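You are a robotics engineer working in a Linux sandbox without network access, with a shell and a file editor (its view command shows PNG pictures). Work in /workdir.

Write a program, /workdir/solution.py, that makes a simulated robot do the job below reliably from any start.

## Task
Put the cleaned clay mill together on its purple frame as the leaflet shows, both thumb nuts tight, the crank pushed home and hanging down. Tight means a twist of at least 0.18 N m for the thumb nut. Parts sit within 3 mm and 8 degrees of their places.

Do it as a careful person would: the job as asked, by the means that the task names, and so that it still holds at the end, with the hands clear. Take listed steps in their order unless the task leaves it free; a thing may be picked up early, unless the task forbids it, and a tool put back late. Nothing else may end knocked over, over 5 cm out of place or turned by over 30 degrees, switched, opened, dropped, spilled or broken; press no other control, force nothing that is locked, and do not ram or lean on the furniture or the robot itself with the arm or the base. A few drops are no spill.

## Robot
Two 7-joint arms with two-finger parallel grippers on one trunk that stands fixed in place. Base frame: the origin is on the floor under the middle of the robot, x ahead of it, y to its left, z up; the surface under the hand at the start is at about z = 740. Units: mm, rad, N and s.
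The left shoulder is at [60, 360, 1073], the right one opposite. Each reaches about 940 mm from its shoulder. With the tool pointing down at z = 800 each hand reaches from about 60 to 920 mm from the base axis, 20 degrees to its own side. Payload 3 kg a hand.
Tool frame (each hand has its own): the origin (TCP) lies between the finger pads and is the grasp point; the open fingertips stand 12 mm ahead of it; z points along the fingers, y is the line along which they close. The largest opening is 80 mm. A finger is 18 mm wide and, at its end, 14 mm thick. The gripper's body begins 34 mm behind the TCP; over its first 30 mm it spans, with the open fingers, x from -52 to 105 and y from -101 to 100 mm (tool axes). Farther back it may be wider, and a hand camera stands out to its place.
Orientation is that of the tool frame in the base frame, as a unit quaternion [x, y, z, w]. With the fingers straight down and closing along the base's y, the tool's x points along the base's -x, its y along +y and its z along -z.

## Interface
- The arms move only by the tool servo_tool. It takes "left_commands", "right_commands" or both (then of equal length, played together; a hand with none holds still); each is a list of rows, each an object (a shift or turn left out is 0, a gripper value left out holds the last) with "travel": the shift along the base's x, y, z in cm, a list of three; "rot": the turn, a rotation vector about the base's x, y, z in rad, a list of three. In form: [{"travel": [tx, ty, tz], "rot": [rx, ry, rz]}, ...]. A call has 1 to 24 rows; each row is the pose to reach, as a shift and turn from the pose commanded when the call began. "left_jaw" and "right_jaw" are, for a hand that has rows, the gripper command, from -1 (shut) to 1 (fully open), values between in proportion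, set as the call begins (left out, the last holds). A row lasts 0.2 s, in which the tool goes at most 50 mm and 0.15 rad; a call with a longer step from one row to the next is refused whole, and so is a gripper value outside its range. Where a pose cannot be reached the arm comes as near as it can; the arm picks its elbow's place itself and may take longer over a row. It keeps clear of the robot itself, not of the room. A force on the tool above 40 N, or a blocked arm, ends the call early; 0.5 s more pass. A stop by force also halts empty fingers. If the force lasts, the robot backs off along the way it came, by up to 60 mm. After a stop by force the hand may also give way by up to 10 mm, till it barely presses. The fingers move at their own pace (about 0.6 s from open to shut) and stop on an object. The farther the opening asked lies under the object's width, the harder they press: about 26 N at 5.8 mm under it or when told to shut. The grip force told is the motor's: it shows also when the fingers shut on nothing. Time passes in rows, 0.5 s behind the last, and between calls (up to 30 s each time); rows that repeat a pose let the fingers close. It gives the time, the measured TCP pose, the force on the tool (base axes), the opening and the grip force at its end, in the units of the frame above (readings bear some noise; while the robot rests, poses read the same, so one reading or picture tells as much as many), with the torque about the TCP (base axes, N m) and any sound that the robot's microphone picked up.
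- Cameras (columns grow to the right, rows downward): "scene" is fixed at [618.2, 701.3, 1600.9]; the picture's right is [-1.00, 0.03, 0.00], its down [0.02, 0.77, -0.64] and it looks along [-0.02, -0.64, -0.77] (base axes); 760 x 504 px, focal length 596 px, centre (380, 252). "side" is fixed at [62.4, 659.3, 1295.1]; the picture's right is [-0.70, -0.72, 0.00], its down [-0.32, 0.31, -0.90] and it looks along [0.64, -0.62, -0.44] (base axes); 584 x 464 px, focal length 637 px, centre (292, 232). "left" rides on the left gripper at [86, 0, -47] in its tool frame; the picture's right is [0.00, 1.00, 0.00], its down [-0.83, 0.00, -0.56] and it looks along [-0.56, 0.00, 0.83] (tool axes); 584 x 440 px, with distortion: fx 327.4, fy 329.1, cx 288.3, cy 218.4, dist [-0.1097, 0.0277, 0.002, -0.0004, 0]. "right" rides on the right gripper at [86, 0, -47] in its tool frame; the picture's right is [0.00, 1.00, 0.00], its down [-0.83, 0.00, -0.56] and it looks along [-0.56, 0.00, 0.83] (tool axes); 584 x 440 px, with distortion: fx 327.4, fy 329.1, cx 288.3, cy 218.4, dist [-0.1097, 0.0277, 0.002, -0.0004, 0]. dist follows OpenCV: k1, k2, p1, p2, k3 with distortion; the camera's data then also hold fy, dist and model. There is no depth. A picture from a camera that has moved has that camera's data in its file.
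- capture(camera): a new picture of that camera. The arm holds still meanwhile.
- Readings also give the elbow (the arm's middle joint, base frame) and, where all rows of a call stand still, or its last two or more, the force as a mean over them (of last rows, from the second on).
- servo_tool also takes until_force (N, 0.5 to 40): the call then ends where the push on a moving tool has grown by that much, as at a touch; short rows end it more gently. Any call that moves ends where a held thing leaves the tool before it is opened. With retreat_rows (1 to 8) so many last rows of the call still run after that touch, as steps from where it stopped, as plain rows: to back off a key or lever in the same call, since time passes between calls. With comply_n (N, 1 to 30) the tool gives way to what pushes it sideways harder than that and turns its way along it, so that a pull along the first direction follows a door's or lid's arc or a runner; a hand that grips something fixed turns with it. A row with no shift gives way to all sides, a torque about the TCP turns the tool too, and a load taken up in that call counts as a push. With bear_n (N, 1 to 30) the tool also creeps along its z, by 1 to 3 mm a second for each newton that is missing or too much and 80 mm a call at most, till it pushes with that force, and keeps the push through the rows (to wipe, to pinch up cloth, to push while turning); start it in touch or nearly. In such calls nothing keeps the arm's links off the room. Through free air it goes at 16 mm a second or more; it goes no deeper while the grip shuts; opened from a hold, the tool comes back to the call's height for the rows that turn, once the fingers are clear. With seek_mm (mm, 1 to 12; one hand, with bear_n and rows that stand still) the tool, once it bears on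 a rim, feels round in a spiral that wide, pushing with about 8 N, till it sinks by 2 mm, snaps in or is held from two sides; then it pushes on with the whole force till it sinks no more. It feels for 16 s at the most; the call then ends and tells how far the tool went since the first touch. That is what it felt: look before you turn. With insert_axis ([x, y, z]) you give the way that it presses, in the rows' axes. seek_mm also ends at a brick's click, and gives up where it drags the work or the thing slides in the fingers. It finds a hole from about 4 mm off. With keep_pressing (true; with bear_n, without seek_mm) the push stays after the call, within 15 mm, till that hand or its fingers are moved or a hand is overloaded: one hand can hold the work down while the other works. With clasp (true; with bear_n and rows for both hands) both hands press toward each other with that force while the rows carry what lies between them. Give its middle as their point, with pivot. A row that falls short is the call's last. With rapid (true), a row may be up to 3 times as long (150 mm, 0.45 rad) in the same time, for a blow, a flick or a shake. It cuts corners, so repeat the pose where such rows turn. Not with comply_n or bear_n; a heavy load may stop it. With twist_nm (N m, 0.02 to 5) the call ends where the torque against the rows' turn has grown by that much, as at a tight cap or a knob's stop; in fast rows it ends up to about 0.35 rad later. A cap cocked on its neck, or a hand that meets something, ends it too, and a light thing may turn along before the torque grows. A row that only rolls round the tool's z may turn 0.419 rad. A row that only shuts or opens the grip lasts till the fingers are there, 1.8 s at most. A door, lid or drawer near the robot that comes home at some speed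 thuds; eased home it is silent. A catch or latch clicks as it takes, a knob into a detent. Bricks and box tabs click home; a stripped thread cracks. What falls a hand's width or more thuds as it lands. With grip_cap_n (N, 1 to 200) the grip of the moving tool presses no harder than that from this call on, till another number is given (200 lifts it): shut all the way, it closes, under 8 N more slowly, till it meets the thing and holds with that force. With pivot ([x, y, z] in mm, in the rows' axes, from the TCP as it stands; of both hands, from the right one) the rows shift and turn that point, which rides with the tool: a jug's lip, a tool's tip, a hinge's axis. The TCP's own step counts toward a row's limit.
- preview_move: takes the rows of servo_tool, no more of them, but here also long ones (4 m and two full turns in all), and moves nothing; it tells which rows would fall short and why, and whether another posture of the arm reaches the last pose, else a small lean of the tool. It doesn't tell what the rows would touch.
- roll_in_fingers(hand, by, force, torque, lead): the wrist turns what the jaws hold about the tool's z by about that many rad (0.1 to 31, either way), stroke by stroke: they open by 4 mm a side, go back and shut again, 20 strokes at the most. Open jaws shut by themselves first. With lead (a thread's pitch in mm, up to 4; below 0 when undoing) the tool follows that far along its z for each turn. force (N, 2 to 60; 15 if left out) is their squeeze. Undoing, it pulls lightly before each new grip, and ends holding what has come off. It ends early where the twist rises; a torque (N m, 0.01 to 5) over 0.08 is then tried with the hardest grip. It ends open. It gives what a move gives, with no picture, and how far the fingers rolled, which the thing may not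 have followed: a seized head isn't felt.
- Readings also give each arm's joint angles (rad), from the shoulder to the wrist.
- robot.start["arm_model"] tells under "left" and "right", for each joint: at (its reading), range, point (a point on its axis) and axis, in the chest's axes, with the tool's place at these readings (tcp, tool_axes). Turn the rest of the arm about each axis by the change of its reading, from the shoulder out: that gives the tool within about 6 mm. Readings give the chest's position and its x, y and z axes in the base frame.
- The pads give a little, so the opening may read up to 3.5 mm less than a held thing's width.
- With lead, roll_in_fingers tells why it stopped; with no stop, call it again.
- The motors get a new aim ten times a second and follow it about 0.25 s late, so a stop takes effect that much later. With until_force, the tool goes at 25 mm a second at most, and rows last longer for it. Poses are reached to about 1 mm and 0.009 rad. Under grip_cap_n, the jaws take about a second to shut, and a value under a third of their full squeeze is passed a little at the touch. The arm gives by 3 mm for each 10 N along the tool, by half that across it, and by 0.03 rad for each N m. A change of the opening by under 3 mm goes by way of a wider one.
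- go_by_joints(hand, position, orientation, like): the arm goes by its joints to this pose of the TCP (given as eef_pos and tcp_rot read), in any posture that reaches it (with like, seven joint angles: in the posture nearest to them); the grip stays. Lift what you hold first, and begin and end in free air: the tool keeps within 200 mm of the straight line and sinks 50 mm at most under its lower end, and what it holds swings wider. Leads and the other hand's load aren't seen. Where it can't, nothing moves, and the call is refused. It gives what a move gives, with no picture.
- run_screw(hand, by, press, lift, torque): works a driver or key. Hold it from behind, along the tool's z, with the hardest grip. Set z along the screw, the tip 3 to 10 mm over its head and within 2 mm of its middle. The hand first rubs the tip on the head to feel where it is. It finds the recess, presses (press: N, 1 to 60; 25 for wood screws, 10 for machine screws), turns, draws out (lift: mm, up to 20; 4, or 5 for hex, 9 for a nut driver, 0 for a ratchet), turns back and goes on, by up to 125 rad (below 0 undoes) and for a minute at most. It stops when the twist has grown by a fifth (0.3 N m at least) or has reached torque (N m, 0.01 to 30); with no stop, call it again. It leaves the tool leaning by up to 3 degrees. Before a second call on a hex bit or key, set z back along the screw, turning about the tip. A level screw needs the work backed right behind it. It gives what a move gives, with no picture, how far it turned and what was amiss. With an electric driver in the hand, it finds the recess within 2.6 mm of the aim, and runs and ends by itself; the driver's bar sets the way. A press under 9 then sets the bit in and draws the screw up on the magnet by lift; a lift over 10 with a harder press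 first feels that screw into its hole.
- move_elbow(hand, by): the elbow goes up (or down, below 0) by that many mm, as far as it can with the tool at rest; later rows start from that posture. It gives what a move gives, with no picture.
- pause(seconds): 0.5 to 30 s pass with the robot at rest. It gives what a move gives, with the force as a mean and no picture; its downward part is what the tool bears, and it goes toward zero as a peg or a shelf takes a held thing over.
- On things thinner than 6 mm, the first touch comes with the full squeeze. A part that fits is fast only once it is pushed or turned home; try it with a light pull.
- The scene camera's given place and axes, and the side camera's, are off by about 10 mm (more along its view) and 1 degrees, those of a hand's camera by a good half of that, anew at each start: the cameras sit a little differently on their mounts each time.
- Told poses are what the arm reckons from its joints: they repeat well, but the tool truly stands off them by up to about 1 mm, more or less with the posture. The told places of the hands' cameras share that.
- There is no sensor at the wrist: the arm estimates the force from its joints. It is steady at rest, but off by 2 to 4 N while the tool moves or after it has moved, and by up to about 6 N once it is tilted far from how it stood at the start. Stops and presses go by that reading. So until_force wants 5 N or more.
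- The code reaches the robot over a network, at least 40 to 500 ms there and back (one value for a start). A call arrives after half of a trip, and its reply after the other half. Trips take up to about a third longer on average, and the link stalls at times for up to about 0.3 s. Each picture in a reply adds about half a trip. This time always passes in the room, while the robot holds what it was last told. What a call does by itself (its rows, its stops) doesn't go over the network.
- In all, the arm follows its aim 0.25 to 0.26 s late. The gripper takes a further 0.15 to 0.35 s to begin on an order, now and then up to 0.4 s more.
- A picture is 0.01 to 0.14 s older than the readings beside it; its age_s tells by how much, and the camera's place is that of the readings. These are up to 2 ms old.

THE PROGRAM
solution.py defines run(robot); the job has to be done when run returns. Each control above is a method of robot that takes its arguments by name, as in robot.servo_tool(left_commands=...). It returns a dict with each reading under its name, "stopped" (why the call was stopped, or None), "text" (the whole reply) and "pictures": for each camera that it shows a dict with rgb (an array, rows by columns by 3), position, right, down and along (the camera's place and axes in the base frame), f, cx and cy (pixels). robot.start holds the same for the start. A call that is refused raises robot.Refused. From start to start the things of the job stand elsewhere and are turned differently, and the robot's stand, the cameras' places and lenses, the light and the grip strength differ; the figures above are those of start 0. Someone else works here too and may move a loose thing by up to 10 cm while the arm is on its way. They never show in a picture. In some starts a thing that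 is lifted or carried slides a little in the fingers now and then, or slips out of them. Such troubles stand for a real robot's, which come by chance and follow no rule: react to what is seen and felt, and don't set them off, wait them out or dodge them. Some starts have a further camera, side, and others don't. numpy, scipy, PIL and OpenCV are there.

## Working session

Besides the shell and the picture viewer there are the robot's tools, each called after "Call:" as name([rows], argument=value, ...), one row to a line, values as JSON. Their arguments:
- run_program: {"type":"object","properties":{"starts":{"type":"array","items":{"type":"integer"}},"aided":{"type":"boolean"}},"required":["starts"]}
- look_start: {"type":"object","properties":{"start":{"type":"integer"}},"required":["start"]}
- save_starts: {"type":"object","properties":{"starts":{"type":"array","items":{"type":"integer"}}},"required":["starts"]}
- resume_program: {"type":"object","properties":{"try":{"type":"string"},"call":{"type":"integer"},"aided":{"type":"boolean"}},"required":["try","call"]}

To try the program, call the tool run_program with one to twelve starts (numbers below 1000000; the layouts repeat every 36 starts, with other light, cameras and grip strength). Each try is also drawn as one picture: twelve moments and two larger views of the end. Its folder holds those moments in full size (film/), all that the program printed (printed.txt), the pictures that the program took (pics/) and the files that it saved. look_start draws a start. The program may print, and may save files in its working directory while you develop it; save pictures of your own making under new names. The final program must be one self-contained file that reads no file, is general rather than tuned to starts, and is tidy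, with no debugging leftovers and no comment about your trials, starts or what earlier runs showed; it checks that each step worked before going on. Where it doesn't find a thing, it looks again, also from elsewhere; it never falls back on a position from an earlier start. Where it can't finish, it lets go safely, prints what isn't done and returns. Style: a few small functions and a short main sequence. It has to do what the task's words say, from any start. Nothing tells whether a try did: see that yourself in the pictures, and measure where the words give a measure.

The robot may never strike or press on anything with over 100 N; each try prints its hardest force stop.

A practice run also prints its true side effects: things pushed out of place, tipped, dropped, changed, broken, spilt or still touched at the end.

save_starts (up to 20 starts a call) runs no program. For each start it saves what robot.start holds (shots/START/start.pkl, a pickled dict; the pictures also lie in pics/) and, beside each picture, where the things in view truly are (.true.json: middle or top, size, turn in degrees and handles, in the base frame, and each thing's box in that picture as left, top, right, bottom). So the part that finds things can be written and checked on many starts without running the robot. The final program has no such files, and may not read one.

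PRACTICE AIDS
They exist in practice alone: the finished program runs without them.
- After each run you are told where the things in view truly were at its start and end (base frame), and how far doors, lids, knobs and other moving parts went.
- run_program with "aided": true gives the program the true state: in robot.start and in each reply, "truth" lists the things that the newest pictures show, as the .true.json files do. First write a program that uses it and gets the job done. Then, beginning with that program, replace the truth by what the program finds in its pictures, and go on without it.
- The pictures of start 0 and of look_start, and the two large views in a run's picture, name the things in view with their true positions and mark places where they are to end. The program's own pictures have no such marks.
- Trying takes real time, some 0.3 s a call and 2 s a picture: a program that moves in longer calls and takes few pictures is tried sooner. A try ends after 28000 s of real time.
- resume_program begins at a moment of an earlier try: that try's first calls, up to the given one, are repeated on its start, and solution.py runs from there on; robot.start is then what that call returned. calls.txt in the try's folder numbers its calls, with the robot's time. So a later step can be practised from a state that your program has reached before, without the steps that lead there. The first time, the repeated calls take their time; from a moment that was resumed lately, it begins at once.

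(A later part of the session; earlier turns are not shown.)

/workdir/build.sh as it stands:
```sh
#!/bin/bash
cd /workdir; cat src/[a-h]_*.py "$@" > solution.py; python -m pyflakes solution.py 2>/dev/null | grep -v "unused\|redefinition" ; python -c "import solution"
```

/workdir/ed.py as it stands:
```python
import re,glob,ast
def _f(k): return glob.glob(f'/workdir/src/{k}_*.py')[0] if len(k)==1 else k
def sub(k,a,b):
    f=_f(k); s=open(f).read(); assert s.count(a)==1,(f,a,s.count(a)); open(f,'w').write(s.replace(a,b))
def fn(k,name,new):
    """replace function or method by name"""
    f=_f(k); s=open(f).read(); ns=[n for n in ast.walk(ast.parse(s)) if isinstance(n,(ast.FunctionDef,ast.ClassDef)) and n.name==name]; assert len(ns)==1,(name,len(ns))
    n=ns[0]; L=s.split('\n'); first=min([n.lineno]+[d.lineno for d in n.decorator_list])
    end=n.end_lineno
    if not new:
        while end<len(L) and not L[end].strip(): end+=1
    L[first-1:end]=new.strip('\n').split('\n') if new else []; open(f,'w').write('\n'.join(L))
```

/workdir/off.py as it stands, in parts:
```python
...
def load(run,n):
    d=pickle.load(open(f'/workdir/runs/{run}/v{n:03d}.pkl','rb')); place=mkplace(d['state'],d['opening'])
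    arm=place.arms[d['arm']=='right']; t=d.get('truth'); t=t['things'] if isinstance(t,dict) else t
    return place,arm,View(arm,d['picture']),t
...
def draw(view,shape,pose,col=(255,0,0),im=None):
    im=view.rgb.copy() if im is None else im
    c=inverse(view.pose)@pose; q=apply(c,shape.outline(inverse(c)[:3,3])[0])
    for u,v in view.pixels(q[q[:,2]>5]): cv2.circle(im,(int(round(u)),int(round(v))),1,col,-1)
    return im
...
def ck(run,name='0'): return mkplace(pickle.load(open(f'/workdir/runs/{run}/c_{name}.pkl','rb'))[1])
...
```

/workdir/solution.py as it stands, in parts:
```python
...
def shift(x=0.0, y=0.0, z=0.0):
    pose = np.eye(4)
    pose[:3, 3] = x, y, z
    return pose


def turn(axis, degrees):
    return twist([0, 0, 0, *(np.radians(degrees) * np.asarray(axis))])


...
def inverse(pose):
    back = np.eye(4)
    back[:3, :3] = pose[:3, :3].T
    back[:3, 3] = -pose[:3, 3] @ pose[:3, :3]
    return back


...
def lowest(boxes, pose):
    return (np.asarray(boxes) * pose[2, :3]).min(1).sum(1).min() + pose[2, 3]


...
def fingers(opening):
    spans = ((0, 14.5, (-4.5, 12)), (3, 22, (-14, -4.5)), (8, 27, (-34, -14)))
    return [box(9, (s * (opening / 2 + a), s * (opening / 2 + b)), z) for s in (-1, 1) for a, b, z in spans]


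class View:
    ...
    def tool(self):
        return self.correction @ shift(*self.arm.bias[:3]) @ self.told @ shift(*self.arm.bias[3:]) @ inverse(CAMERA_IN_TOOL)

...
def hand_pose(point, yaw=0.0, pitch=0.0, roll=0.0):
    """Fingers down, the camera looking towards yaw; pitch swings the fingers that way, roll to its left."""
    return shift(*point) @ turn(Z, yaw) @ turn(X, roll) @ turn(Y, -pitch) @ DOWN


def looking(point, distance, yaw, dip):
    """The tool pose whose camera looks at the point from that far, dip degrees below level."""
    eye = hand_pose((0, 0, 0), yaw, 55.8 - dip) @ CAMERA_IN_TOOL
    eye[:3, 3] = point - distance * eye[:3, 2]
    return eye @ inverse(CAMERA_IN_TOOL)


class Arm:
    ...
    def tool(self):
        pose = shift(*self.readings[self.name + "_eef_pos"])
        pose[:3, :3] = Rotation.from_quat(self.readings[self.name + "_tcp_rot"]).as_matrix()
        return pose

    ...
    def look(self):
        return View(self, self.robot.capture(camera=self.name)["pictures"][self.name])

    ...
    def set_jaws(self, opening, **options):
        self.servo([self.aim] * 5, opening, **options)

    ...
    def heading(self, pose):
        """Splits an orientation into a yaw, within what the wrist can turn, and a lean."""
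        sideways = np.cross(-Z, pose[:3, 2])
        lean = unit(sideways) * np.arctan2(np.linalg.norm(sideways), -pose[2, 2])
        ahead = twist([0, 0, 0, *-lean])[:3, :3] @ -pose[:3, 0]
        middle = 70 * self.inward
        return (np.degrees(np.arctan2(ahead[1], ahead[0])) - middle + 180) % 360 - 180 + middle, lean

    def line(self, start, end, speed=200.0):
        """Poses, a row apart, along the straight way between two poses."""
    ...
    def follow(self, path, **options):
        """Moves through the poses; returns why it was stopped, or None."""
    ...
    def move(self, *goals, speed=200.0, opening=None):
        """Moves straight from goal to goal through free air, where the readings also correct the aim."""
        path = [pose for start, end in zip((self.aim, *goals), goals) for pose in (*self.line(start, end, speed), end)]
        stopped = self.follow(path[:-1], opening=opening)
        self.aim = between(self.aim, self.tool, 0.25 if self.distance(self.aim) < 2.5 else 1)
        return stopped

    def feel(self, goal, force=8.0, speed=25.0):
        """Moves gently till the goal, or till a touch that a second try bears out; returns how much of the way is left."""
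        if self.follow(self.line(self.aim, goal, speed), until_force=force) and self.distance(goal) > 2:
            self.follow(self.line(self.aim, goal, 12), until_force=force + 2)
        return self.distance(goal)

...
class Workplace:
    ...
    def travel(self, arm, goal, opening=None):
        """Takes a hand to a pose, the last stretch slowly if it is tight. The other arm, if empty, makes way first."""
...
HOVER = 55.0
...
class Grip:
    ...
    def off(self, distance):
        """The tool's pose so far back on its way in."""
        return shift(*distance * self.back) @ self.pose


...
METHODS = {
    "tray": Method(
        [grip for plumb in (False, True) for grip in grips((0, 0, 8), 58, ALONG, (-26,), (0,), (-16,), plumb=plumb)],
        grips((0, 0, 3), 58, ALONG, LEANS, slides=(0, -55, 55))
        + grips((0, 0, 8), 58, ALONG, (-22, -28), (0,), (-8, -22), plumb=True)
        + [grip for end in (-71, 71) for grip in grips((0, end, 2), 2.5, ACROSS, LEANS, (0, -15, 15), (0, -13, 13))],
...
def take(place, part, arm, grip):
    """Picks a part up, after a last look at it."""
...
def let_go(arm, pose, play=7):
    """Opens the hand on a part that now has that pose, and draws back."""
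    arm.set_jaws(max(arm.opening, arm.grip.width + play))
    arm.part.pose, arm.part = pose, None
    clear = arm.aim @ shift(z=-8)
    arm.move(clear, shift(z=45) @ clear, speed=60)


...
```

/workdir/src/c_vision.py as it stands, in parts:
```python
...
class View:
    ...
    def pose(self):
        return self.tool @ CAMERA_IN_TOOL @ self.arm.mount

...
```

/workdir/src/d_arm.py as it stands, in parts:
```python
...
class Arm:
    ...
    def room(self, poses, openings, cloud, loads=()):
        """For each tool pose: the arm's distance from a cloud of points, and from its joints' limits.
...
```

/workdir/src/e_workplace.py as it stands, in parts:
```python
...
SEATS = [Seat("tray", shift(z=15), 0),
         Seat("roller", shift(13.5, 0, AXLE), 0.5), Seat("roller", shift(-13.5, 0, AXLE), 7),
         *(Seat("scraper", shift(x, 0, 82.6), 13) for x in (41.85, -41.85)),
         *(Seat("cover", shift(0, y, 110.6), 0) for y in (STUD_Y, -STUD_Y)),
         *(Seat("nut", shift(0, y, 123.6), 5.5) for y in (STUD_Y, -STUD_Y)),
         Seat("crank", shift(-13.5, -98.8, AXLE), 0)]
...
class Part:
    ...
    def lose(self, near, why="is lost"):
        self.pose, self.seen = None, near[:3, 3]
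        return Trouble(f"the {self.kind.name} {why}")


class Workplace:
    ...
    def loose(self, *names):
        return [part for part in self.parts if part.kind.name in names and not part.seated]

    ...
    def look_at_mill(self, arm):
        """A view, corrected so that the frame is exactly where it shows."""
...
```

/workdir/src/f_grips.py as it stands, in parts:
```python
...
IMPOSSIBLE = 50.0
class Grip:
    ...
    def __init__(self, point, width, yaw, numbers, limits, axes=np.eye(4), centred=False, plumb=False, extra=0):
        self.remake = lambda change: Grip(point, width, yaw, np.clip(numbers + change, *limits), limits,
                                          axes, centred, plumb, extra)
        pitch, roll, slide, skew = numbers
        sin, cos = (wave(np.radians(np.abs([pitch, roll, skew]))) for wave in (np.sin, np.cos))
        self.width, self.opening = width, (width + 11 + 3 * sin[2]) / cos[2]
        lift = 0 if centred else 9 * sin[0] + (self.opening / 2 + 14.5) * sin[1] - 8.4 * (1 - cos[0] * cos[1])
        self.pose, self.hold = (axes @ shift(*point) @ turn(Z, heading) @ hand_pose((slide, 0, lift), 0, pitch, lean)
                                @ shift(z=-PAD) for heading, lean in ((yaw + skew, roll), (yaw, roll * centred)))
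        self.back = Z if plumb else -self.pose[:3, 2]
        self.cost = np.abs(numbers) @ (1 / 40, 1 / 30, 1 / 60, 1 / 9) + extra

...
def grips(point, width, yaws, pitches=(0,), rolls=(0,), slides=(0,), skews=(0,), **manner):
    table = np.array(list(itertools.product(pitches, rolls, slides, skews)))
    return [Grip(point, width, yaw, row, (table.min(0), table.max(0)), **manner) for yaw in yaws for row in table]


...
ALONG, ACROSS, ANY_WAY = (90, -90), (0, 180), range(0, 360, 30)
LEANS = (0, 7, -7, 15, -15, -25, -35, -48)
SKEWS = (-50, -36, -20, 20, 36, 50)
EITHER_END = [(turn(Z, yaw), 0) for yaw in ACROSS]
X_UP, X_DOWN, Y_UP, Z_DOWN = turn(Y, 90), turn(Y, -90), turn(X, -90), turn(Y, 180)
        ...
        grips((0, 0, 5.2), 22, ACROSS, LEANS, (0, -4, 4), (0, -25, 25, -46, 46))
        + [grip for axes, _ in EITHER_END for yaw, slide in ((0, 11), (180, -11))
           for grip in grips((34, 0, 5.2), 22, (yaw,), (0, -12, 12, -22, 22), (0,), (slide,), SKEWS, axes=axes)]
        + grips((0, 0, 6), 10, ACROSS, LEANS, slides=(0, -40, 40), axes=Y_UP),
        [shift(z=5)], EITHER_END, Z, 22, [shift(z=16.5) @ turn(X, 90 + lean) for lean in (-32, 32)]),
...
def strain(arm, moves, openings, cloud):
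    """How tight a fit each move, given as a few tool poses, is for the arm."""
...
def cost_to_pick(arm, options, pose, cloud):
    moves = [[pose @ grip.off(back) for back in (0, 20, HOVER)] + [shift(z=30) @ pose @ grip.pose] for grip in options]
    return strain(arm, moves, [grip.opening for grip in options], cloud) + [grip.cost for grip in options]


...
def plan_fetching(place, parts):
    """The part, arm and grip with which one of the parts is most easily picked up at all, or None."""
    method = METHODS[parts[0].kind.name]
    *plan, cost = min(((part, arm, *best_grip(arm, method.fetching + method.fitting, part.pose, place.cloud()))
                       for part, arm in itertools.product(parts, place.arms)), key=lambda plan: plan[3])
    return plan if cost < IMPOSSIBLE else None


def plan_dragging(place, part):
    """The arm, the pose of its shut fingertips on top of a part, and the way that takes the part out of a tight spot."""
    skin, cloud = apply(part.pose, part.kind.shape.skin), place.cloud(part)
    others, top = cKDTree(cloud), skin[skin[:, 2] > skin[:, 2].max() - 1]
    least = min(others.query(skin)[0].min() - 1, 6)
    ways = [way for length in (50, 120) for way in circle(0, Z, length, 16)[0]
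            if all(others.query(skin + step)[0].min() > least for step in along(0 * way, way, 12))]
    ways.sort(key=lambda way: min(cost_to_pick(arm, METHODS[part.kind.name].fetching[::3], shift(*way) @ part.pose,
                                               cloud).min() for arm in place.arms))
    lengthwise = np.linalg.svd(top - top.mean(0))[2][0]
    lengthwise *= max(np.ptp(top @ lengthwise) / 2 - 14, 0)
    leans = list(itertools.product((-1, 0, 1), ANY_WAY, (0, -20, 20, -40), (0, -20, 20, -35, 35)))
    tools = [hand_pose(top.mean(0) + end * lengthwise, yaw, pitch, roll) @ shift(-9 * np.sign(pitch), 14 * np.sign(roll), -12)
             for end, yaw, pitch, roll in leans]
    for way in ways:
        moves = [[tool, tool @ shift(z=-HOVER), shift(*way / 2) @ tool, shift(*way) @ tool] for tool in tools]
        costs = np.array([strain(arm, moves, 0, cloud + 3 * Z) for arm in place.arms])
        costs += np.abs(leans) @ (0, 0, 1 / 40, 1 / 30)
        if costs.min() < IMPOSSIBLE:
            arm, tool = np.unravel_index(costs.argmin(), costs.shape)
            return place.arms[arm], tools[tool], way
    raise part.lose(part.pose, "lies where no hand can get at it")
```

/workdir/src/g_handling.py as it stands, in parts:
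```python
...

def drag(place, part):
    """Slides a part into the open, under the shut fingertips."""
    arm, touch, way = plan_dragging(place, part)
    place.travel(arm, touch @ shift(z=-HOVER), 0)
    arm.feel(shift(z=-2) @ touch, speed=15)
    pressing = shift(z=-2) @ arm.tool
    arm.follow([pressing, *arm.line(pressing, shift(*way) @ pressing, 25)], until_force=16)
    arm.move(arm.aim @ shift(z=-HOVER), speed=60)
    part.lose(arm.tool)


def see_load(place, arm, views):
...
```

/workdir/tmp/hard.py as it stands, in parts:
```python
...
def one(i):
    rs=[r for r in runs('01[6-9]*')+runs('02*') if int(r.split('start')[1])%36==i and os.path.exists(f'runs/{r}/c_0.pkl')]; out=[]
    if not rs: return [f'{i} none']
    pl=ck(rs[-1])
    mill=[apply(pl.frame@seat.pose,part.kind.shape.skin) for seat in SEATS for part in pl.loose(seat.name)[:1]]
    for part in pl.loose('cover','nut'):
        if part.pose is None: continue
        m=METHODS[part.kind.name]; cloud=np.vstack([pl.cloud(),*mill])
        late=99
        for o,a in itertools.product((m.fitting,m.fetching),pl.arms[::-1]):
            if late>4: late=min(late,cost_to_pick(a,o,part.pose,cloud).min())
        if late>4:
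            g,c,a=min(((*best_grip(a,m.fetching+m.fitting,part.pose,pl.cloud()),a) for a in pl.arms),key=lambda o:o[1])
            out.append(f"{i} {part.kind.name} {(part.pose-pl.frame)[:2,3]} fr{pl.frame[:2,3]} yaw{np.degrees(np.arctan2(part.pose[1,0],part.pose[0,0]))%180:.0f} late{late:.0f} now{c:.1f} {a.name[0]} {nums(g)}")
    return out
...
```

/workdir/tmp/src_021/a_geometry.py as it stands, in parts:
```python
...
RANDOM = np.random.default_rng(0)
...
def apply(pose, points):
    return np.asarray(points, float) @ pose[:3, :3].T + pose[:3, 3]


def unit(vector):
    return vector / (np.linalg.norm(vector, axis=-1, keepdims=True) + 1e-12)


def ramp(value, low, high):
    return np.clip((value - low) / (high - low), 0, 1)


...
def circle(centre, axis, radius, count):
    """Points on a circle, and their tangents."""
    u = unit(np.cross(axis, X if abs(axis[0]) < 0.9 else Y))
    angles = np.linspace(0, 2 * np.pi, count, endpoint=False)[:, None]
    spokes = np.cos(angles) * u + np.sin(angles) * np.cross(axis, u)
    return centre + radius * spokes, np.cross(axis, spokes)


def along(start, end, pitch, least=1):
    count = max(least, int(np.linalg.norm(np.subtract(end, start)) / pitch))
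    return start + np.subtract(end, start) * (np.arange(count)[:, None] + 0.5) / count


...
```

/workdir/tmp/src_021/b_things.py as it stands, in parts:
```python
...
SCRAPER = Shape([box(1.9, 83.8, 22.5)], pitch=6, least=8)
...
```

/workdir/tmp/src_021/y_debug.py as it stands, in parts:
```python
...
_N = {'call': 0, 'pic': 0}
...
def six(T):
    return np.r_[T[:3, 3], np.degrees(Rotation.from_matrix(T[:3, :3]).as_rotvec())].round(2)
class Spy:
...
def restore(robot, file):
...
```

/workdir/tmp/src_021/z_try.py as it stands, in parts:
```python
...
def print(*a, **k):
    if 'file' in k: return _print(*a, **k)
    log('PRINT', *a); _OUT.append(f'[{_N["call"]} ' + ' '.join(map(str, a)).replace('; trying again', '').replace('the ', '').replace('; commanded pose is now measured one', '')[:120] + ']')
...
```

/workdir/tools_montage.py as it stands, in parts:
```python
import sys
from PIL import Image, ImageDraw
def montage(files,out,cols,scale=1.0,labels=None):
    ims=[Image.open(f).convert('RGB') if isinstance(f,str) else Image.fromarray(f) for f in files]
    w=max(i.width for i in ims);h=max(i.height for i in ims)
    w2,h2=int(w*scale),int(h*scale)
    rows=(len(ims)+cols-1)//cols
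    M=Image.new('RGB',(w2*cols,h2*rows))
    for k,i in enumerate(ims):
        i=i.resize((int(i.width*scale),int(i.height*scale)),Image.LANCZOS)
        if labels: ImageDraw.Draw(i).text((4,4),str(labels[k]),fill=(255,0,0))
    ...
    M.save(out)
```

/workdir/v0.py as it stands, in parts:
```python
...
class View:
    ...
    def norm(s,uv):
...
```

```bash
cd /workdir && cat > tmp/q.py <<'E'
from off import *
from multiprocessing import Pool
def one(run):
    pl=ck(run); part=max(pl.loose('cover'),key=lambda p:p.pose[0,3]); cloud=pl.cloud(); out=[run]
    cloud=cloud[np.linalg.norm(cloud-part.pose[:3,3],axis=1)<400]
    for x in (0,15,28,36,44):
        res=[]
        T=list(itertools.product((x,-x) if x else (0,),ACROSS,(0,-12,12,-22,22,-32,32),(-62,-52,-42,-30,-18,18,30,42,52,62)))
        gs=[grips((px,0,5.2),22,(yaw,),(p,),(0,),(0,),(s,))[0] for px,yaw,p,s in T]
        for a in pl.arms:
            c=cost_to_pick(a,gs,part.pose,cloud); res+=[(c[i],a.name[0],T[i]) for i in c.argsort()[:2]]
        out.append('  '+' '.join(f'{c:.1f}{a}{t}' for c,a,t in sorted(res)[:3]))
    return '\n'.join(out)
with Pool(2) as P: print('\n'.join(P.map(one,['022_start150','022_start151','018_start31','022_start144'],1)))
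E
time python - < tmp/q.py; grep -h -B3 -A1 "TRUE cover" runs/018_start31/log.txt runs/018_start7/log.txt runs/022_start144/log.txt | grep "TRUE" | head -12
```

```text
022_start150
  11.0r(0, 180, 0, -62) 11.0r(0, 0, 0, 62) 391.8l(0, 0, 32, 30)
  9.2r(15, 0, 0, 52) 60.4r(15, 0, 0, 42) 323.1l(-15, 0, 32, 30)
  60.7r(28, 180, 0, -62) 61.1r(28, 0, 0, 42) 351.3l(-28, 0, 22, 30)
  59.8r(36, 180, 0, 52) 61.4r(36, 180, 0, -62) 275.7l(-36, 0, 22, 30)
  60.9r(44, 180, 0, 42) 61.6r(44, 180, 0, 52) 78.7l(-44, 0, 22, 18)
022_start151
  151.5r(0, 0, 22, -62) 185.4r(0, 180, -22, -62) 5921.4l(0, 0, 0, -18)
  129.1r(-15, 180, -22, -62) 214.3r(15, 0, 32, -62) 834.1l(15, 180, 32, 52)
  114.6r(-28, 180, -22, -62) 232.2r(-28, 0, 22, -52) 349.9l(28, 0, -32, 62)
  115.8r(-36, 180, -22, -62) 203.7l(36, 0, -32, 62) 234.2l(36, 180, 32, 62)
  187.8l(44, 0, -32, 62) 189.7r(-44, 180, -22, -62) 207.1l(44, 180, 32, 18)
018_start31
  60.7r(0, 180, -12, -62) 67.4r(0, 180, -12, -52) 84.3l(0, 180, 22, 30)
  9.1r(15, 180, -12, -42) 9.4r(15, 180, -12, -52) 63.8l(15, 180, -22, -62)
  59.5r(28, 180, -12, -42) 60.6l(28, 0, -12, 42) 63.1l(28, 0, -12, 52)
  9.5l(36, 0, -12, 52) 61.4l(36, 0, -22, 62) 62.2r(-36, 0, 0, -42)
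  9.0r(-44, 0, 0, -42) 60.0l(44, 0, -12, 52) 61.4l(44, 0, -12, 62)
022_start144
  5921.4l(0, 0, 0, -18) 5921.4l(0, 0, 0, 18) 5921.4r(0, 0, 0, -18)
  8.0r(15, 0, -32, 30) 8.7r(15, 0, -32, 42) 5921.4l(15, 0, 0, -18)
  6.7r(28, 0, -32, 30) 8.7r(28, 0, -32, 42) 5921.4l(28, 0, 0, -18)
  8.5r(36, 0, -32, 42) 59.3r(36, 0, -32, 30) 5921.4l(36, 0, 0, -18)
  8.0r(44, 0, -32, 42) 8.5r(44, 0, -22, 42) 5921.4l(44, 0, 0, -18)
   v40 TRUE cover in tool [-8.   0.3  3.5] -98.0 1 [770.0, 780.0]
   v175 TRUE cover in tool [ 1.  -0.8  0.1] 123.0 0 [770.0, 780.0]
   v178 TRUE cover in tool [ 0.5  1.  -0.5] -90.0 0 [882.0, 893.0]
   v180 TRUE cover in tool [0.7 0.7 0.1] -90.0 0 [869.0, 879.0]
   v196 TRUE cover in tool [-4.1  1.  -0.4] 1.0 0 [770.0, 780.0]
   v198 TRUE cover in tool [-4.9  0.7  0.4] 90.0 0 [883.0, 893.0]
   v200 TRUE cover in tool [-5.   0.5 -0.1] 90.0 0 [869.0, 879.0]
real	0m7.698s
user	0m13.572s
sys	0m0.145s
```

```bash
cd /workdir && cat > tmp/z_exp.py <<'E'


def run(robot):
    robot = Spy(robot); place = restore(robot, '/workdir/runs/022_start148/c_0.pkl'); arm = place.arms[1]
    part = min(place.loose('cover'), key=lambda p: p.pose[0, 3]); home = part.pose
    def true():
        place.travel(arm, looking(home[:3, 3], 200, 20, 60), 80); arm.look(); t = _N['truth']; t = t['things'] if isinstance(t, dict) else t
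        x = min((x for x in t if 'cover' in x['name']), key=lambda x: np.linalg.norm(x['centre'] - part.pose[:3, 3]))
        p = shift(*x['centre']) @ turn(Z, x['yaw'] + 90); p = max((p, p @ turn(Z, 180)), key=lambda q: q[:3, 0] @ part.pose[:3, 0])
        return p
    def back():
        g = min(METHODS['cover'].fitting, key=lambda g: g.cost + abs(arm.heading(part.pose @ g.pose)[0] - 30) / 100)
        take(place, part, arm, g); arm.move(shift(z=20) @ home @ g.pose); arm.feel(home @ g.pose); let_go(arm, home)
    for px, slide, pitch, skew in ((-34,-11,22,39),(34,11,-22,39),(34,11,0,48),(28,11,-22,39),(15,0,0,42),(15,0,-22,42),(0,0,0,62),(28,0,-30,30),(36,0,-12,52)):
        g = grips((px, 0, 5.2), 22, (0,), (pitch,), (0,), (slide,), (skew,))[0]
        place.travel(arm, part.pose @ g.off(HOVER), g.opening); left = arm.feel(part.pose @ g.pose); arm.set_jaws(0); o = arm.opening
        arm.set_jaws(0); o2 = arm.opening
        arm.set_jaws(g.opening); arm.move(part.pose @ g.off(HOVER)); p = true()
        print('grip', px, slide, pitch, skew, 'left %.1f' % left, o, o2, six(inverse(part.pose @ g.pose @ inverse(g.hold)) @ p)[[0, 1, 5]]); part.pose = p; back()
    for end, pitch, roll, opening, press, way in ((-1,0,0,0,2,(-50,0)),(-1,0,0,0,4,(-50,0)),(-1,25,0,0,2,(-50,0)),(-1,20,10,80,2,(-50,0)),(-1,20,10,80,4,(-50,0)),(-1,20,10,80,3,(0,40)),(1,-20,10,80,3,(-50,0)),(0,-20,10,0,3,(-30,30))):
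        touch = part.pose @ hand_pose((38 * end, 0, 4.85), 0, pitch, roll) @ shift(-9 * np.sign(pitch), (opening / 2 + 14) * np.sign(roll), -12)
        if lowest(fingers(opening), touch) < 749: print('sign wrong', lowest(fingers(opening), touch)); continue
        place.travel(arm, touch @ shift(z=-HOVER), opening); arm.feel(shift(z=-2) @ touch, speed=15); z0 = arm.tool[2, 3] - touch[2, 3]
        pressing = shift(z=-press) @ arm.tool; w = part.pose[:3, :2] @ way
        s = arm.follow([pressing, *arm.line(pressing, shift(*w) @ pressing, 25)], until_force=30); F = arm.readings['right_contact_force']
        arm.move(arm.aim @ shift(z=-HOVER), speed=60); p = true()
        print('drag', end, pitch, roll, opening, press, way, 'z0 %.1f' % z0, F, s, six(inverse(part.pose) @ p @ shift(38 * end))[[0, 1, 5]] - (38 * end, 0, 0)); part.pose = p; back()
E
./build.sh src/y_debug.py tmp/z_exp.py; python - <<'E'
from solution import *
for p,r,o in ((25,0,0),(20,10,80),(-20,10,80),(-20,-10,0)):
    for sx in (1,-1):
      for sy in (1,-1): print(p,r,o,sx,sy,round(lowest(fingers(o),hand_pose((0,0,0),0,p,r)@shift(-9*sx*np.sign(p),sy*(o/2+14)*np.sign(r),-12)),1),end='; ')
    print()
E
```

```text
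25 0 0 1 1 0.0; 25 0 0 1 -1 0.0; 25 0 0 -1 1 -7.6; 25 0 0 -1 -1 -7.6; 
20 10 80 1 1 -0.1; 20 10 80 1 -1 -18.8; 20 10 80 -1 1 -6.1; 20 10 80 -1 -1 -24.9; 
-20 10 80 1 1 -0.1; -20 10 80 1 -1 -18.8; -20 10 80 -1 1 -6.1; -20 10 80 -1 -1 -24.9; 
-20 -10 0 1 1 -0.1; -20 -10 0 1 -1 -4.9; -20 -10 0 -1 1 -6.1; -20 -10 0 -1 -1 -11.0; 
```

```bash
cd /workdir && ./build.sh src/y_debug.py tmp/z_exp.py; grep "===== 0" runs/022_start148/log.txt
```

```text
===== 0 call 32 cpu 31
```

Call:
resume_program(try="022_start148", call=32, aided=true)

```text
start 148: the program crashed; ended at 301 s after 150 calls; force stops 2, the hardest at 40 N; side effects: none; picture: runs/023_start148/film.png
truly, at the start (base frame, mm): steel roller middle [661.0, 177.0, 763.0], turned -152.0 degrees; scraper plate middle [569.0, 130.0, 771.0], turned -62.0 degrees; bearing cover middle [524.0, -127.0, 745.0], turned -60.0 degrees; steel roller middle [711.0, 204.0, 763.0], turned 28.0 degrees; scraper plate middle [609.0, 151.0, 771.0], turned -62.0 degrees; bearing cover middle [665.0, -271.0, 745.0], turned -106.0 degrees; catch tray middle [856.0, -236.0, 749.0], turned -10.0 degrees; crank handle middle [502.0, -235.0, 749.0], turned -73.0 degrees; thumb nut middle [614.0, -186.0, 748.0], turned 69.0 degrees; thumb nut middle [612.0, -385.0, 748.0], turned 126.0 degrees; drying rest middle [641.0, 167.0, 750.0], turned -62.0 degrees; black daisy bead middle [625.0, -467.0, 759.0], turned 127.0 degrees; pink round bead middle [685.0, -444.0, 756.0], turned -159.0 degrees; silver end cap middle [625.0, -513.0, 756.0], turned 90.0 degrees; bead board middle [655.0, -490.0, 748.0], turned -90.0 degrees; yellow drum bead middle [685.0, -490.0, 757.0], turned 164.0 degrees
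truly, at the end (base frame, mm): steel roller middle [661.0, 177.0, 763.0], turned -152.0 degrees; scraper plate middle [569.0, 130.0, 771.0], turned -62.0 degrees; bearing cover middle [526.0, -127.0, 745.0], turned -60.0 degrees; steel roller middle [711.0, 204.0, 763.0], turned 28.0 degrees; scraper plate middle [609.0, 151.0, 771.0], turned -62.0 degrees; bearing cover middle [665.0, -271.0, 745.0], turned -106.0 degrees; catch tray middle [856.0, -236.0, 749.0], turned -10.0 degrees; crank handle middle [512.0, -245.0, 749.0], turned -96.0 degrees; thumb nut middle [614.0, -186.0, 748.0], turned 69.0 degrees; thumb nut middle [612.0, -385.0, 748.0], turned 126.0 degrees; drying rest middle [641.0, 167.0, 750.0], turned -62.0 degrees; pink round bead middle [685.0, -444.0, 756.0], turned -159.0 degrees; black daisy bead middle [625.0, -467.0, 759.0], turned 127.0 degrees; leaflet middle [923.0, 101.0, 873.0], turned -87.0 degrees; bead board middle [655.0, -490.0, 748.0], turned -90.0 degrees; pen blank middle [795.0, -455.0, 822.0], turned -90.0 degrees
grip -34 -11 22 39 left 0.4 21.1 21.1 [10.    1.43  1.99]
grip 34 11 -22 39 left 12.8 0.0 0.0 [  8.12  21.62 -39.01]
grip 34 11 0 48 left 0.6 21.3 21.3 [-12.46   4.92  -5.01]
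grip 28 11 -22 39 left 5.9 0.0 0.0 [ -0.76  23.52 -39.01]
grip 15 0 0 42 left 0.3 21.3 21.3 [ 0.21  0.46 -0.01]
grip 15 0 -22 42 left 1.8 21.3 21.3 [-4.54 -1.08  0.99]
grip 0 0 0 62 left 8.6 0.0 0.0 [  0.62   0.99 -61.01]
Traceback (most recent call last):
  File "solution.py", line 1679, in run
    place.travel(arm, part.pose @ g.off(HOVER), g.opening); left = arm.feel(part.pose @ g.pose); arm.set_jaws(0); o = arm.opening
    ~~~~~~~~~~~~^^^^^^^^^^^^^^^^^^^^^^^^^^^^^^^^^^^^^^^^^^
  File "solution.py", line 892, in travel
    raise Trouble(f"the {arm.name} arm was stopped on its way: {stopped}")
<run_path>.Trouble: the right arm was stopped on its way: stopped in row 5 (right hand): the force on the tool passed its limit at 40 N (the readings are from after the stop); the commanded pose is now the measured one
```

```bash
cd /workdir && python - <<'E'
s=open('tmp/z_exp.py').read()
s=s.replace("home = part.pose\n","home = shift(470, -50, 745) @ turn(Z, 10)\n")
s=s.replace("    for px, slide, pitch, skew in ((-34,-11,22,39),(34,11,-22,39),(34,11,0,48),(28,11,-22,39),(15,0,0,42),(15,0,-22,42),(0,0,0,62),(28,0,-30,30),(36,0,-12,52)):",
"    back()\n    for px, slide, pitch, skew in ((34,11,-22,39),(26,11,-22,39),(26,11,-22,50),(0,0,0,62),(15,0,-22,60),(28,0,-30,30),(28,0,30,30),(36,0,-12,52),(44,0,-12,20)):")
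open('tmp/z_exp.py','w').write(s)
E
./build.sh src/y_debug.py tmp/z_exp.py
```

```text
(no output)
```

Call:
resume_program(try="022_start148", call=32, aided=true)

```text
start 148: the program ran to its end; ended at 599 s after 330 calls; force stops 2, the hardest at 40 N; side effects: none; picture: runs/024_start148/film.png
truly, at the start (base frame, mm): steel roller middle [661.0, 177.0, 763.0], turned -152.0 degrees; scraper plate middle [569.0, 130.0, 771.0], turned -62.0 degrees; bearing cover middle [524.0, -127.0, 745.0], turned -60.0 degrees; steel roller middle [711.0, 204.0, 763.0], turned 28.0 degrees; scraper plate middle [609.0, 151.0, 771.0], turned -62.0 degrees; bearing cover middle [665.0, -271.0, 745.0], turned -106.0 degrees; catch tray middle [856.0, -236.0, 749.0], turned -10.0 degrees; crank handle middle [502.0, -235.0, 749.0], turned -73.0 degrees; thumb nut middle [614.0, -186.0, 748.0], turned 69.0 degrees; thumb nut middle [612.0, -385.0, 748.0], turned 126.0 degrees; drying rest middle [641.0, 167.0, 750.0], turned -62.0 degrees; black daisy bead middle [625.0, -467.0, 759.0], turned 127.0 degrees; pink round bead middle [685.0, -444.0, 756.0], turned -159.0 degrees; silver end cap middle [625.0, -513.0, 756.0], turned 90.0 degrees; bead board middle [655.0, -490.0, 748.0], turned -90.0 degrees; yellow drum bead middle [685.0, -490.0, 757.0], turned 164.0 degrees
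truly, at the end (base frame, mm): steel roller middle [661.0, 177.0, 763.0], turned -152.0 degrees; scraper plate middle [569.0, 130.0, 771.0], turned -62.0 degrees; bearing cover middle [471.0, -50.0, 745.0], turned -80.0 degrees; steel roller middle [711.0, 204.0, 763.0], turned 28.0 degrees; scraper plate middle [609.0, 151.0, 771.0], turned -62.0 degrees; bearing cover middle [665.0, -271.0, 745.0], turned -106.0 degrees; catch tray middle [856.0, -236.0, 749.0], turned -10.0 degrees; crank handle middle [502.0, -235.0, 749.0], turned -73.0 degrees; thumb nut middle [614.0, -186.0, 748.0], turned 69.0 degrees; thumb nut middle [612.0, -385.0, 748.0], turned 126.0 degrees; drying rest middle [641.0, 167.0, 750.0], turned -62.0 degrees; black daisy bead middle [625.0, -467.0, 759.0], turned 127.0 degrees
grip 34 11 -22 39 left 0.3 21.1 21.1 [-15.26  -1.11   2.  ]
grip 26 11 -22 39 left 5.8 0.0 0.0 [  0.64  23.81 -38.  ]
grip 26 11 -22 50 left 0.6 21.1 21.1 [-18.16  -0.55   2.  ]
grip 0 0 0 62 left 8.4 0.0 0.0 [  0.62  -1.9  -63.  ]
grip 15 0 -22 60 left 8.8 0.0 0.0 [  6.65   9.49 -59.  ]
grip 28 0 -30 30 left 0.7 21.3 21.3 [-0.65 -0.58  1.  ]
grip 28 0 30 30 left 0.3 21.3 21.3 [ 3.58 -0.21  1.  ]
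grip 36 0 -12 52 left 4.7 0.0 0.0 [  8.78  33.61 -45.  ]
grip 44 0 -12 20 left 0.8 21.3 21.3 [-1.38  0.06  1.  ]
drag -1 0 0 0 2 (-50, 0) z0 0.2 [3.3, -0.4, 6.6] None [-42.22   1.71   1.  ]
drag -1 0 0 0 4 (-50, 0) z0 0.4 [3.6, -2.9, 13.2] None [-40.25   1.36   1.  ]
drag -1 25 0 0 2 (-50, 0) z0 0.3 [5.1, -0.9, 9.0] None [-45.53   0.92   0.  ]
drag -1 20 10 80 2 (-50, 0) z0 0.3 [0.9, 0.2, 0.4] None [-1.8   1.33  0.  ]
drag -1 20 10 80 4 (-50, 0) z0 0.1 [2.9, -0.8, 8.9] None [-40.06   1.68   2.  ]
drag -1 20 10 80 3 (0, 40) z0 0.2 [0.5, -1.5, 2.9] stopped in row 4 (right hand): the force on the tool passed its limit at 40 N (the readings are from after the stop); the commanded pose is now the measured one [2.84 4.58 0.  ]
drag 1 -20 10 80 3 (-50, 0) z0 -0.2 [2.4, 0.5, 9.0] None [-34.18   1.96   0.  ]
drag 0 -20 10 0 3 (-30, 30) z0 -0.4 [3.3, 3.0, 10.3] None [-25.72  26.88   0.  ]
```

```bash
cd /workdir && cat > tmp/e5.py <<'E'
from ed import *
sub('f','(width + 11 + 3 * sin[2]) / cos[2]','(width + 11 + 10 * sin[2]) / cos[2]')
sub('f','''        + [grip for axes, _ in EITHER_END for yaw, slide in ((0, 11), (180, -11))
           for grip in grips((34, 0, 5.2), 22, (yaw,), (0, -12, 12, -22, 22), (0,), (slide,), SKEWS, axes=axes)]
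''','''        + [grip for x in (-30, 0, 30)
           for grip in grips((x, 0, 5.2), 22, ACROSS, (0, -18, 18, -32), skews=(-40, -28, -15, 15, 28, 40))]
''')
sub('f','SKEWS = (-50, -36, -20, 20, 36, 50)\n','')
fn('f','best_grip','''
def cheapest(options, costs_of, vary):
    """The cheapest option and its cost; where all are dear, small changes of the best ones are tried too."""
    options, costs = list(options), costs_of(options)
    for scale in (3, 3, 2, 2, 1, 1, 0.5):
        if 2.5 < costs.min() < 2000:
            options += [vary(options[i], scale) for i in np.repeat(costs.argsort()[:10], 6)]
            costs = np.r_[costs, costs_of(options[len(costs):])]
    return options[costs.argmin()], costs.min()


def best_grip(arm, options, pose, cloud):
    return cheapest(options, lambda some: cost_to_pick(arm, some, pose, cloud),
                    lambda grip, scale: grip.remake(scale * RANDOM.normal(0, (2, 1, 4, 3))))
''')
fn('f','plan_dragging','''
def best_touch(arm, ridge, way, cloud):
    """The tool pose and opening with which a fingertip on a part's ridge best draws it along a way, and their cost."""
    low, high = np.array([(0, -200, -45, -30, 0), (1, 200, 45, 30, 80)])

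    def tool(share, yaw, pitch, roll, opening):
        return (hand_pose(ridge[0] + share * (ridge[1] - ridge[0]), yaw, pitch, roll)
                @ shift(-9 * np.sign(pitch), (opening / 2 + 14) * np.sign(roll), -12))

    def costs_of(options):
        tools = np.array([tool(*numbers) for numbers in options])
        moves = np.stack([tools, tools @ shift(z=-HOVER), *(shift(*way * step / 3) @ tools for step in (3, 2, 1))], 1)
        stubbing = ramp(tools[:, :3, 2] @ unit(way), 0.1, 0.5)
        return strain(arm, moves, np.array(options)[:, 4], cloud) + 15 * stubbing + np.abs(options) @ (0, 0, 0.02, 0.03, 0.03)

    numbers, cost = cheapest(RANDOM.uniform(low, high, (1200, 5)), costs_of,
                             lambda one, scale: np.clip(one + scale * RANDOM.normal(0, (0.04, 3, 2, 2, 6)), low, high))
    return tool(*numbers), numbers[4], cost


def plan_dragging(place, part):
    """The arm, its tool pose and opening, and the way with which a fingertip draws a part out of a tight spot."""
    skin, cloud = apply(part.pose, part.kind.shape.skin), place.cloud(part)
    others, top = cKDTree(cloud), skin[skin[:, 2] > skin[:, 2].max() - 1]
    least = min(others.query(skin)[0].min() - 1, 6)
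    ways = [way for length in (35, 70, 120) for way in circle(0, Z, length, 16)[0]
            if all(others.query(skin + step)[0].min() > least for step in (*along(0 * way, way, 10), way))]
    ways.sort(key=lambda way: min(cost_to_pick(arm, METHODS[part.kind.name].fetching[::4], shift(*0.85 * way) @ part.pose,
                                               cloud).min() for arm in place.arms))
    lengthwise = np.linalg.svd(top - top.mean(0))[2][0]
    lengthwise *= max(np.ptp(top @ lengthwise) / 2 - 14, 0)
    ridge = top.mean(0) - lengthwise, top.mean(0) + lengthwise
    for way in ways[:12]:
        *plan, cost = min(((arm, *best_touch(arm, ridge, way, cloud + 3 * Z)) for arm in place.arms), key=lambda one: one[3])
        if cost < IMPOSSIBLE:
            return (*plan, way)
    raise part.lose(part.pose, "lies where no hand can get at it")
''')
fn('g','drag','''
def drag(place, part):
    """Slides a part towards the open, under a fingertip."""
    arm, touch, opening, way = plan_dragging(place, part)
    place.travel(arm, touch @ shift(z=-HOVER), opening)
    arm.feel(shift(z=-2) @ touch, speed=15)
    pressing = shift(z=arm.tool[2, 3] - touch[2, 3] - 2.5) @ touch
    arm.follow([pressing, *arm.line(pressing, shift(*way) @ pressing, 25)], until_force=16)
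    arm.move(arm.aim @ shift(z=-HOVER), speed=60)
    part.lose(shift(*way / 2) @ part.pose)
''')
E
python - < tmp/e5.py; ./build.sh
cat > tmp/q.py <<'E'
from off import *
from multiprocessing import Pool
import time
def one(a):
    run,c=a; pl=ck(run,c); out=[run]
    if c=='1': pl.loose('cover')
    part=max(pl.loose('cover'),key=lambda p:p.pose[0,3])
    for k in range(4):
        t=time.time(); p=plan_fetching(pl,[part])
        if p: out.append(f' fetch {p[1].name} o{p[2].opening:.0f} {cost_to_pick(p[1],[p[2]],part.pose,pl.cloud())} {time.time()-t:.0f}s'); break
        try: arm,T,o,way=plan_dragging(pl,part)
        except Trouble as e: out.append(str(e)+f' {time.time()-t:.0f}s'); break
        out.append(f' drag {part.pose[:2,3]} {arm.name} {T[:3,3]} z{T[:3,2]} head{arm.heading(T)[0]:.0f} o{o:.0f} {way} room {arm.room([shift(*way*s)@T for s in np.linspace(0,1,7)],o,pl.cloud(part))[0]} {time.time()-t:.0f}s'); part.pose=shift(*.85*way)@part.pose
    return '\n'.join(out)
with Pool(2) as P: print('\n'.join(P.map(one,[('022_start150','0'),('022_start151','0'),('022_start151','1'),('018_start31','0'),('022_start144','0')],1)))
E
time python - < tmp/q.py
```

```text
022_start150
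 drag [804.9 -86.1] right [ 814.3 -105.6  768.4] z[ 0.   0.4 -0.9] head3 o10 [  -0. -120.    0.] room [15.3 19.7 19.2  8.3  9.8 16.9  6.3] 20s
 fetch right o33 [1.9] 2s
022_start151
the cover lies where no hand can get at it 47s
022_start151
 drag [886.8 -67.9] right [ 912.1 -151.6  767. ] z[ 0.5  0.1 -0.9] head192 o80 [-13.4  32.3   0. ] room [17.8 14.4 12.9  7.2  1.5  0.4  1.2] 8s
 drag [875.4 -40.4] right [ 899.4 -122.6  767.3] z[ 0.5  0.  -0.9] head191 o80 [ 13.4 -32.3   0. ] room [ 0.4 -0.4  5.2 10.9 13.  15.9 20.1] 47s
 drag [886.8 -67.9] right [ 900.3 -155.8  765.4] z[ 0.5 -0.  -0.9] head176 o79 [-32.3 -13.4   0. ] room [19.2 23.2 19.3 14.1  8.9  4.   3. ] 17s
 drag [859.3 -79.3] right [ 884.9 -153.7  766.2] z[ 0.4  0.  -0.9] head190 o59 [ -0. -70.   0.] room [11.2 10.1  9.7  9.8 11.7  9.2  7.2] 11s
018_start31
 fetch right o51 [9.2] 8s
022_start144
 fetch right o45 [6.4] 5s
real	1m46.122s
user	2m45.312s
sys	0m0.144s
```

```bash
cd /workdir && cat > tmp/e6.py <<'E'
from ed import *
fn('f','plan_dragging','''
def ways_out(place, part):
    """The straight ways along which a part can slide, those first that end where it is easiest to pick up."""
    skin, cloud = apply(part.pose, part.kind.shape.skin), place.cloud(part)
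    others, options = cKDTree(cloud), METHODS[part.kind.name].fetching[::4]
    least, ways = min(others.query(skin)[0].min() - 1, 6), []
    for step in circle(0, Z, 10, 24)[0]:
        count = next((n for n in range(13) if others.query(skin + (n + 1) * step)[0].min() < least), 13)
        ways += [count * step] * (count > 2)
    return sorted(ways, key=lambda way: min(cost_to_pick(arm, options, shift(*0.85 * way) @ part.pose, cloud).min()
                                            for arm in place.arms))


def plan_dragging(place, part):
    """The arm, its tool pose and opening, and the way with which a fingertip draws a part out of a tight spot."""
    skin, cloud = apply(part.pose, part.kind.shape.skin), place.cloud(part) + 3 * Z
    top = skin[skin[:, 2] > skin[:, 2].max() - 1]
    lengthwise = np.linalg.svd(top - top.mean(0))[2][0]
    lengthwise *= max(np.ptp(top @ lengthwise) / 2 - 12, 0)
    ridge = top.mean(0) - lengthwise, top.mean(0) + lengthwise
    for way, share in itertools.product(ways_out(place, part)[:5], (1, 0.5, 0.25)):
        *plan, cost = min(((arm, *best_touch(arm, ridge, share * way, cloud)) for arm in place.arms), key=lambda one: one[3])
        if cost < IMPOSSIBLE:
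            return (*plan, share * way)
    raise part.lose(part.pose, "lies where no hand can get at it")
''')
E
python - < tmp/e6.py; ./build.sh
python - <<'E'
s=open('tmp/q.py').read()
s=s.replace("if c=='1': pl.loose('cover')","pl.parts[0].pose=pl.frame@SEATS[0].pose")
s=s.replace("if p: out","if p and cost_to_pick(p[1],[p[2]],part.pose,pl.cloud())<7: out").replace("('022_start150','0'),","").replace(",('022_start144','0')","")
open('tmp/q.py','w').write(s)
E
time python - < tmp/q.py
```

```text
022_start151
 drag [855.2 -37.4] right [ 871.2 -123.4  764.7] z[ 0.3  0.  -1. ] head183 o67 [ -0. -65.   0.] room [ 3.6  6.7 10.8 10.9 13.9 11.6  2. ] 32s
 fetch right o42 [6.6] 3s
022_start151
 drag [886.8 -67.9] right [ 902.7 -152.9  768.9] z[ 0.5 -0.1 -0.8] head180 o73 [ -65.  -112.6    0. ] room [17.3 13.   5.7  1.3  7.7 10.  16.2] 7s
 fetch right o33 [1.5] 2s
018_start31
 drag [800.  -25.8] left [809.7  21.8 766.3] z[ 0.4 -0.  -0.9] head-94 o0 [ -0. -65.   0.] room [5.5 5.5 5.6 5.5 5.3 1.4 1.5] 38s
 fetch right o33 [2.1] 2s
real	0m49.790s
user	1m23.878s
sys	0m0.128s
```

```bash
cd /workdir && ./lg.sh 022_start146 117 145 150; ./lg.sh 022_start146 181 215 150 | grep -v "^#.* 2r\|elbow"; cat > tmp/q.py <<'E'
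from off import *
ims=[]; run='022_start146'
ns=[n for n in numbers(run) if 120<n<141]
for n in ns[:1]+ns[-4:-1]:
    pl,arm,v,t=load(run,n); h=pl.holder; arm.look=lambda:v
    if n>125: pl.look_at_mill(arm)
    ims.append(draw(v,SCRAPER,(v.tool if h is arm else h.aim)@h.held)); print(n)
montage(ims,'tmp/a.png',2,1)
E
python - < tmp/q.py
```

```text
#118 t272 l 18r [-33.2 326. -134.3] {jaw: -0.62} -> [676.4 284.7 838.4] o 14.9 0.0
 v119 SCRAPER sup 0.78 moved [-0.74 0.05 0.] [-0. -0. 0.3] at [668.1 240.57 770.48]
#120 t273 l 2r [-1.8 -5. -8.6] -> [674.5 279.1 830.2] o 14.9 0.0
#121 t276 l 11r [-3.8 -22.1 -39.] {uf: 8.0} -> [670.8 257.0 790.5] o 14.9 0.1
#122 t278 l 5r [0. 0. 0.] {jaw: -1.0} -> [670.8 257.1 790.5] o 3.6 38.5
#123 t279 l 5r [0. 0. 30.] -> [671.1 257.4 820.6] o 3.6 38.3
 v124 TRUE scraper in tool [1.2 0.2 -0.3] -100.0 0 [778.0 823.0]
 v124 SCRAPER sup 0.73 moved [0.29 0.14 -0.12] [0.5 -0.29 0.16] at [668.71 241.13 799.99]
#125 t285 l 19r [125.3 -290.8 82.2] -> [769.3 125.0 917.2] o 3.6 38.2 {stopped: 12 (left hand): the force on the tool passed its limit at 43 N stops s
PRINT the left arm was stopped on its way: 12 (left hand): the force on the tool passed its limit at 43 N ; trying again
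#126 t286 l 2r [0. 0. 20.] -> [769.8 126.8 937.4] o 3.6 38.0 {stops so far: 1 the hardest at 43 N}
#127 t288 l 8r [26.8 -159.1 -34.2] -> [796.4 -32.2 902.9] o 3.6 37.9 {stops so far: 1 the hardest at 43 N}
#128 t291 r 12r [172.9 360.3 -66.] {jaw: 1.0} -> [573.0 -109.5 984.2] o 79.9 0.0 {stops so far: 1 the hardest at 43 N}
 v129 TRUE scraper in tool [-3.2 -0.5 -1.3] -90.0 12 [841.0 922.0]
#131 t294 l 4r [0.4 -0.1 -12.2] -> [797.9 -32.0 891.6] o 3.6 37.8 {stops so far: 1 the hardest at 43 N}
 v132 TRUE scraper in tool [-4.3 0. -1.5] -90.0 0 [849.0 895.0]
#134 t296 l 2r [0.5 -0.8 0.1] -> [797.4 -32.8 891.6] o 3.6 38.4 {stops so far: 1 the hardest at 43 N}
 v135 TRUE scraper in tool [-4.2 0.5 -1.3] -90.0 0 [849.0 895.0]
#137 t298 l 2r [0.1 -0.1 0.2] -> [798.0 -33.4 891.8] o 3.6 38.1 {stops so far: 1 the hardest at 43 N}
#138 t303 l 22r [-0. 0. -7.5] {uf: 14} -> [797.4 -33.1 884.0] o 3.6 38.0 {stops so far: 1 the hardest at 43 N}
 v139 TRUE scraper in tool [-3.3 0.3 -1.4] -90.0 1 [841.0 888.0]
#141 t306 l 3r [0. -0. 7.5] -> [798.2 -33.0 891.4] o 3.6 37.5 {stops so far: 1 the hardest at 43 N}
PRINT the scraper did not go in; trying again
#142 t307 l 2r [0. 0. 20.] -> [798.1 -33.2 911.6] o 3.6 37.7 {stops so far: 1 the hardest at 43 N}
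#143 t310 r 12r [-172.8 -360.3 66.1] -> [399.5 -469.6 1049.8] o 79.9 0.1 {stops so far: 1 the hardest at 43 N}
#144 t311 l 2r [-1. 7.2 -6.3] -> [796.2 -25.9 905.5] o 3.6 38.2 {stops so far: 1 the hardest at 43 N}
#145 t314 r 12r [172.9 360.1 -66.2] {jaw: 1.0} -> [573.2 -110.0 984.0] o 79.9 0.0 {stops so far: 1 the hardest at 43 N}
 v146 TRUE scraper in tool [-3.8 -0.5 -1.5] -90.0 0 [863.0 909.0]
#181 t357 l 3r [0. -0. 7.5] -> [797.0 -27.3 892.8] o 3.6 38.2 {stops so far: 1 the hardest at 43 N}
PRINT the scraper did not go in; trying again
#183 t362 r 12r [-172.8 -360.2 66.1] -> [400.0 -469.6 1050.6] o 79.9 0.1 {stops so far: 1 the hardest at 43 N}
#184 t369 l 24r [-228.7 60.9 -40.2] -> [568.2 32.9 872.9] o 3.6 38.3 {stops so far: 1 the hardest at 43 N}
#185 t374 l 22r [-118.1 91.8 -60.3] -> [450.2 124.7 812.3] o 3.6 37.6 {stops so far: 1 the hardest at 43 N}
#186 t377 l 10r [-0. 0.1 -30.] {uf: 8.0} -> [450.8 124.9 782.7] o 3.6 38.2 {stops so far: 1 the hardest at 43 N}
#187 t379 l 5r [0. 0. 0.] {jaw: -0.65} -> [450.8 124.9 782.7] o 14.5 0.0 {stops so far: 1 the hardest at 43 N}
#188 t380 l 7r [-0.1 -4.9 51.3] -> [450.1 120.2 833.8] o 14.5 0.0 {stops so far: 1 the hardest at 43 N}
#189 t385 l 13r [-50. 349.9 216.3] -> [400.2 470.1 1049.5] o 14.5 0.1 {stops so far: 1 the hardest at 43 N}
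#191 t391 r 23r [49.5 581. -219.7] {jaw: -0.62} -> [449.6 110.8 830.0] o 15.2 0.1 {stops so far: 1 the hardest at 43 N}
 v192 SCRAPER sup 0.81 moved [0.48 -1.6 -0.01] [0. 0. 0.17] at [450.48 138.4 762.49]
#194 t395 r 11r [-0. 22.5 -39.] {uf: 8.0} -> [450.3 136.8 782.8] o 15.2 0.0 {stops so far: 1 the hardest at 43 N}
#195 t397 r 5r [0. 0. 0.] {jaw: -1.0} -> [450.4 136.8 782.8] o 3.3 38.3 {stops so far: 1 the hardest at 43 N}
#196 t398 r 5r [0. 0. 30.] -> [450.5 136.9 813.4] o 3.3 38.1 {stops so far: 1 the hardest at 43 N}
 v197 TRUE scraper in tool [1.1 0.5 0.6] 90.0 0 [771.0 816.0]
 v197 SCRAPER sup 0.98 moved [-0.27 -0.45 0.64] [0.44 0.97 -0.07] at [450.16 138.32 793.23]
#198 t406 r 22r [345.9 -187.7 91.6] -> [796.1 -50.7 904.2] o 3.3 37.7 {stops so far: 1 the hardest at 43 N}
#199 t410 l 14r [172.7 -459.9 -66.1] {jaw: 1.0} -> [572.9 10.1 983.6] o 79.9 0.0 {stops so far: 1 the hardest at 43 N}
 v200 TRUE scraper in tool [1.6 -0.1 3.4] 90.0 2 [857.0 907.0]
#202 t412 r 3r [0.7 -4. -10.8] -> [797.0 -54.9 894.0] o 3.3 38.3 {stops so far: 1 the hardest at 43 N}
 v203 TRUE scraper in tool [1.3 0.2 2.6] 90.0 1 [848.0 895.0]
 v206 TRUE scraper in tool [1.2 0.3 2.7] 90.0 1 [848.0 895.0]
 v209 TRUE scraper in tool [1. 0.4 3.] 90.0 1 [849.0 895.0]
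#212 t423 r 22r [-0. 0. -7.5] {uf: 14} -> [796.7 -54.4 886.1] o 3.3 37.5 {stops so far: 1 the hardest at 43 N}
 v213 TRUE scraper in tool [1. 0.5 2.5] 90.0 0 [841.0 887.0]
#215 t427 r 11r [-0. 0. -27.5] {uf: 8} -> [797.1 -54.1 858.7] o 3.3 37.8 {stops so far: 1 the hardest at 43 N}
124
135
136
139
```

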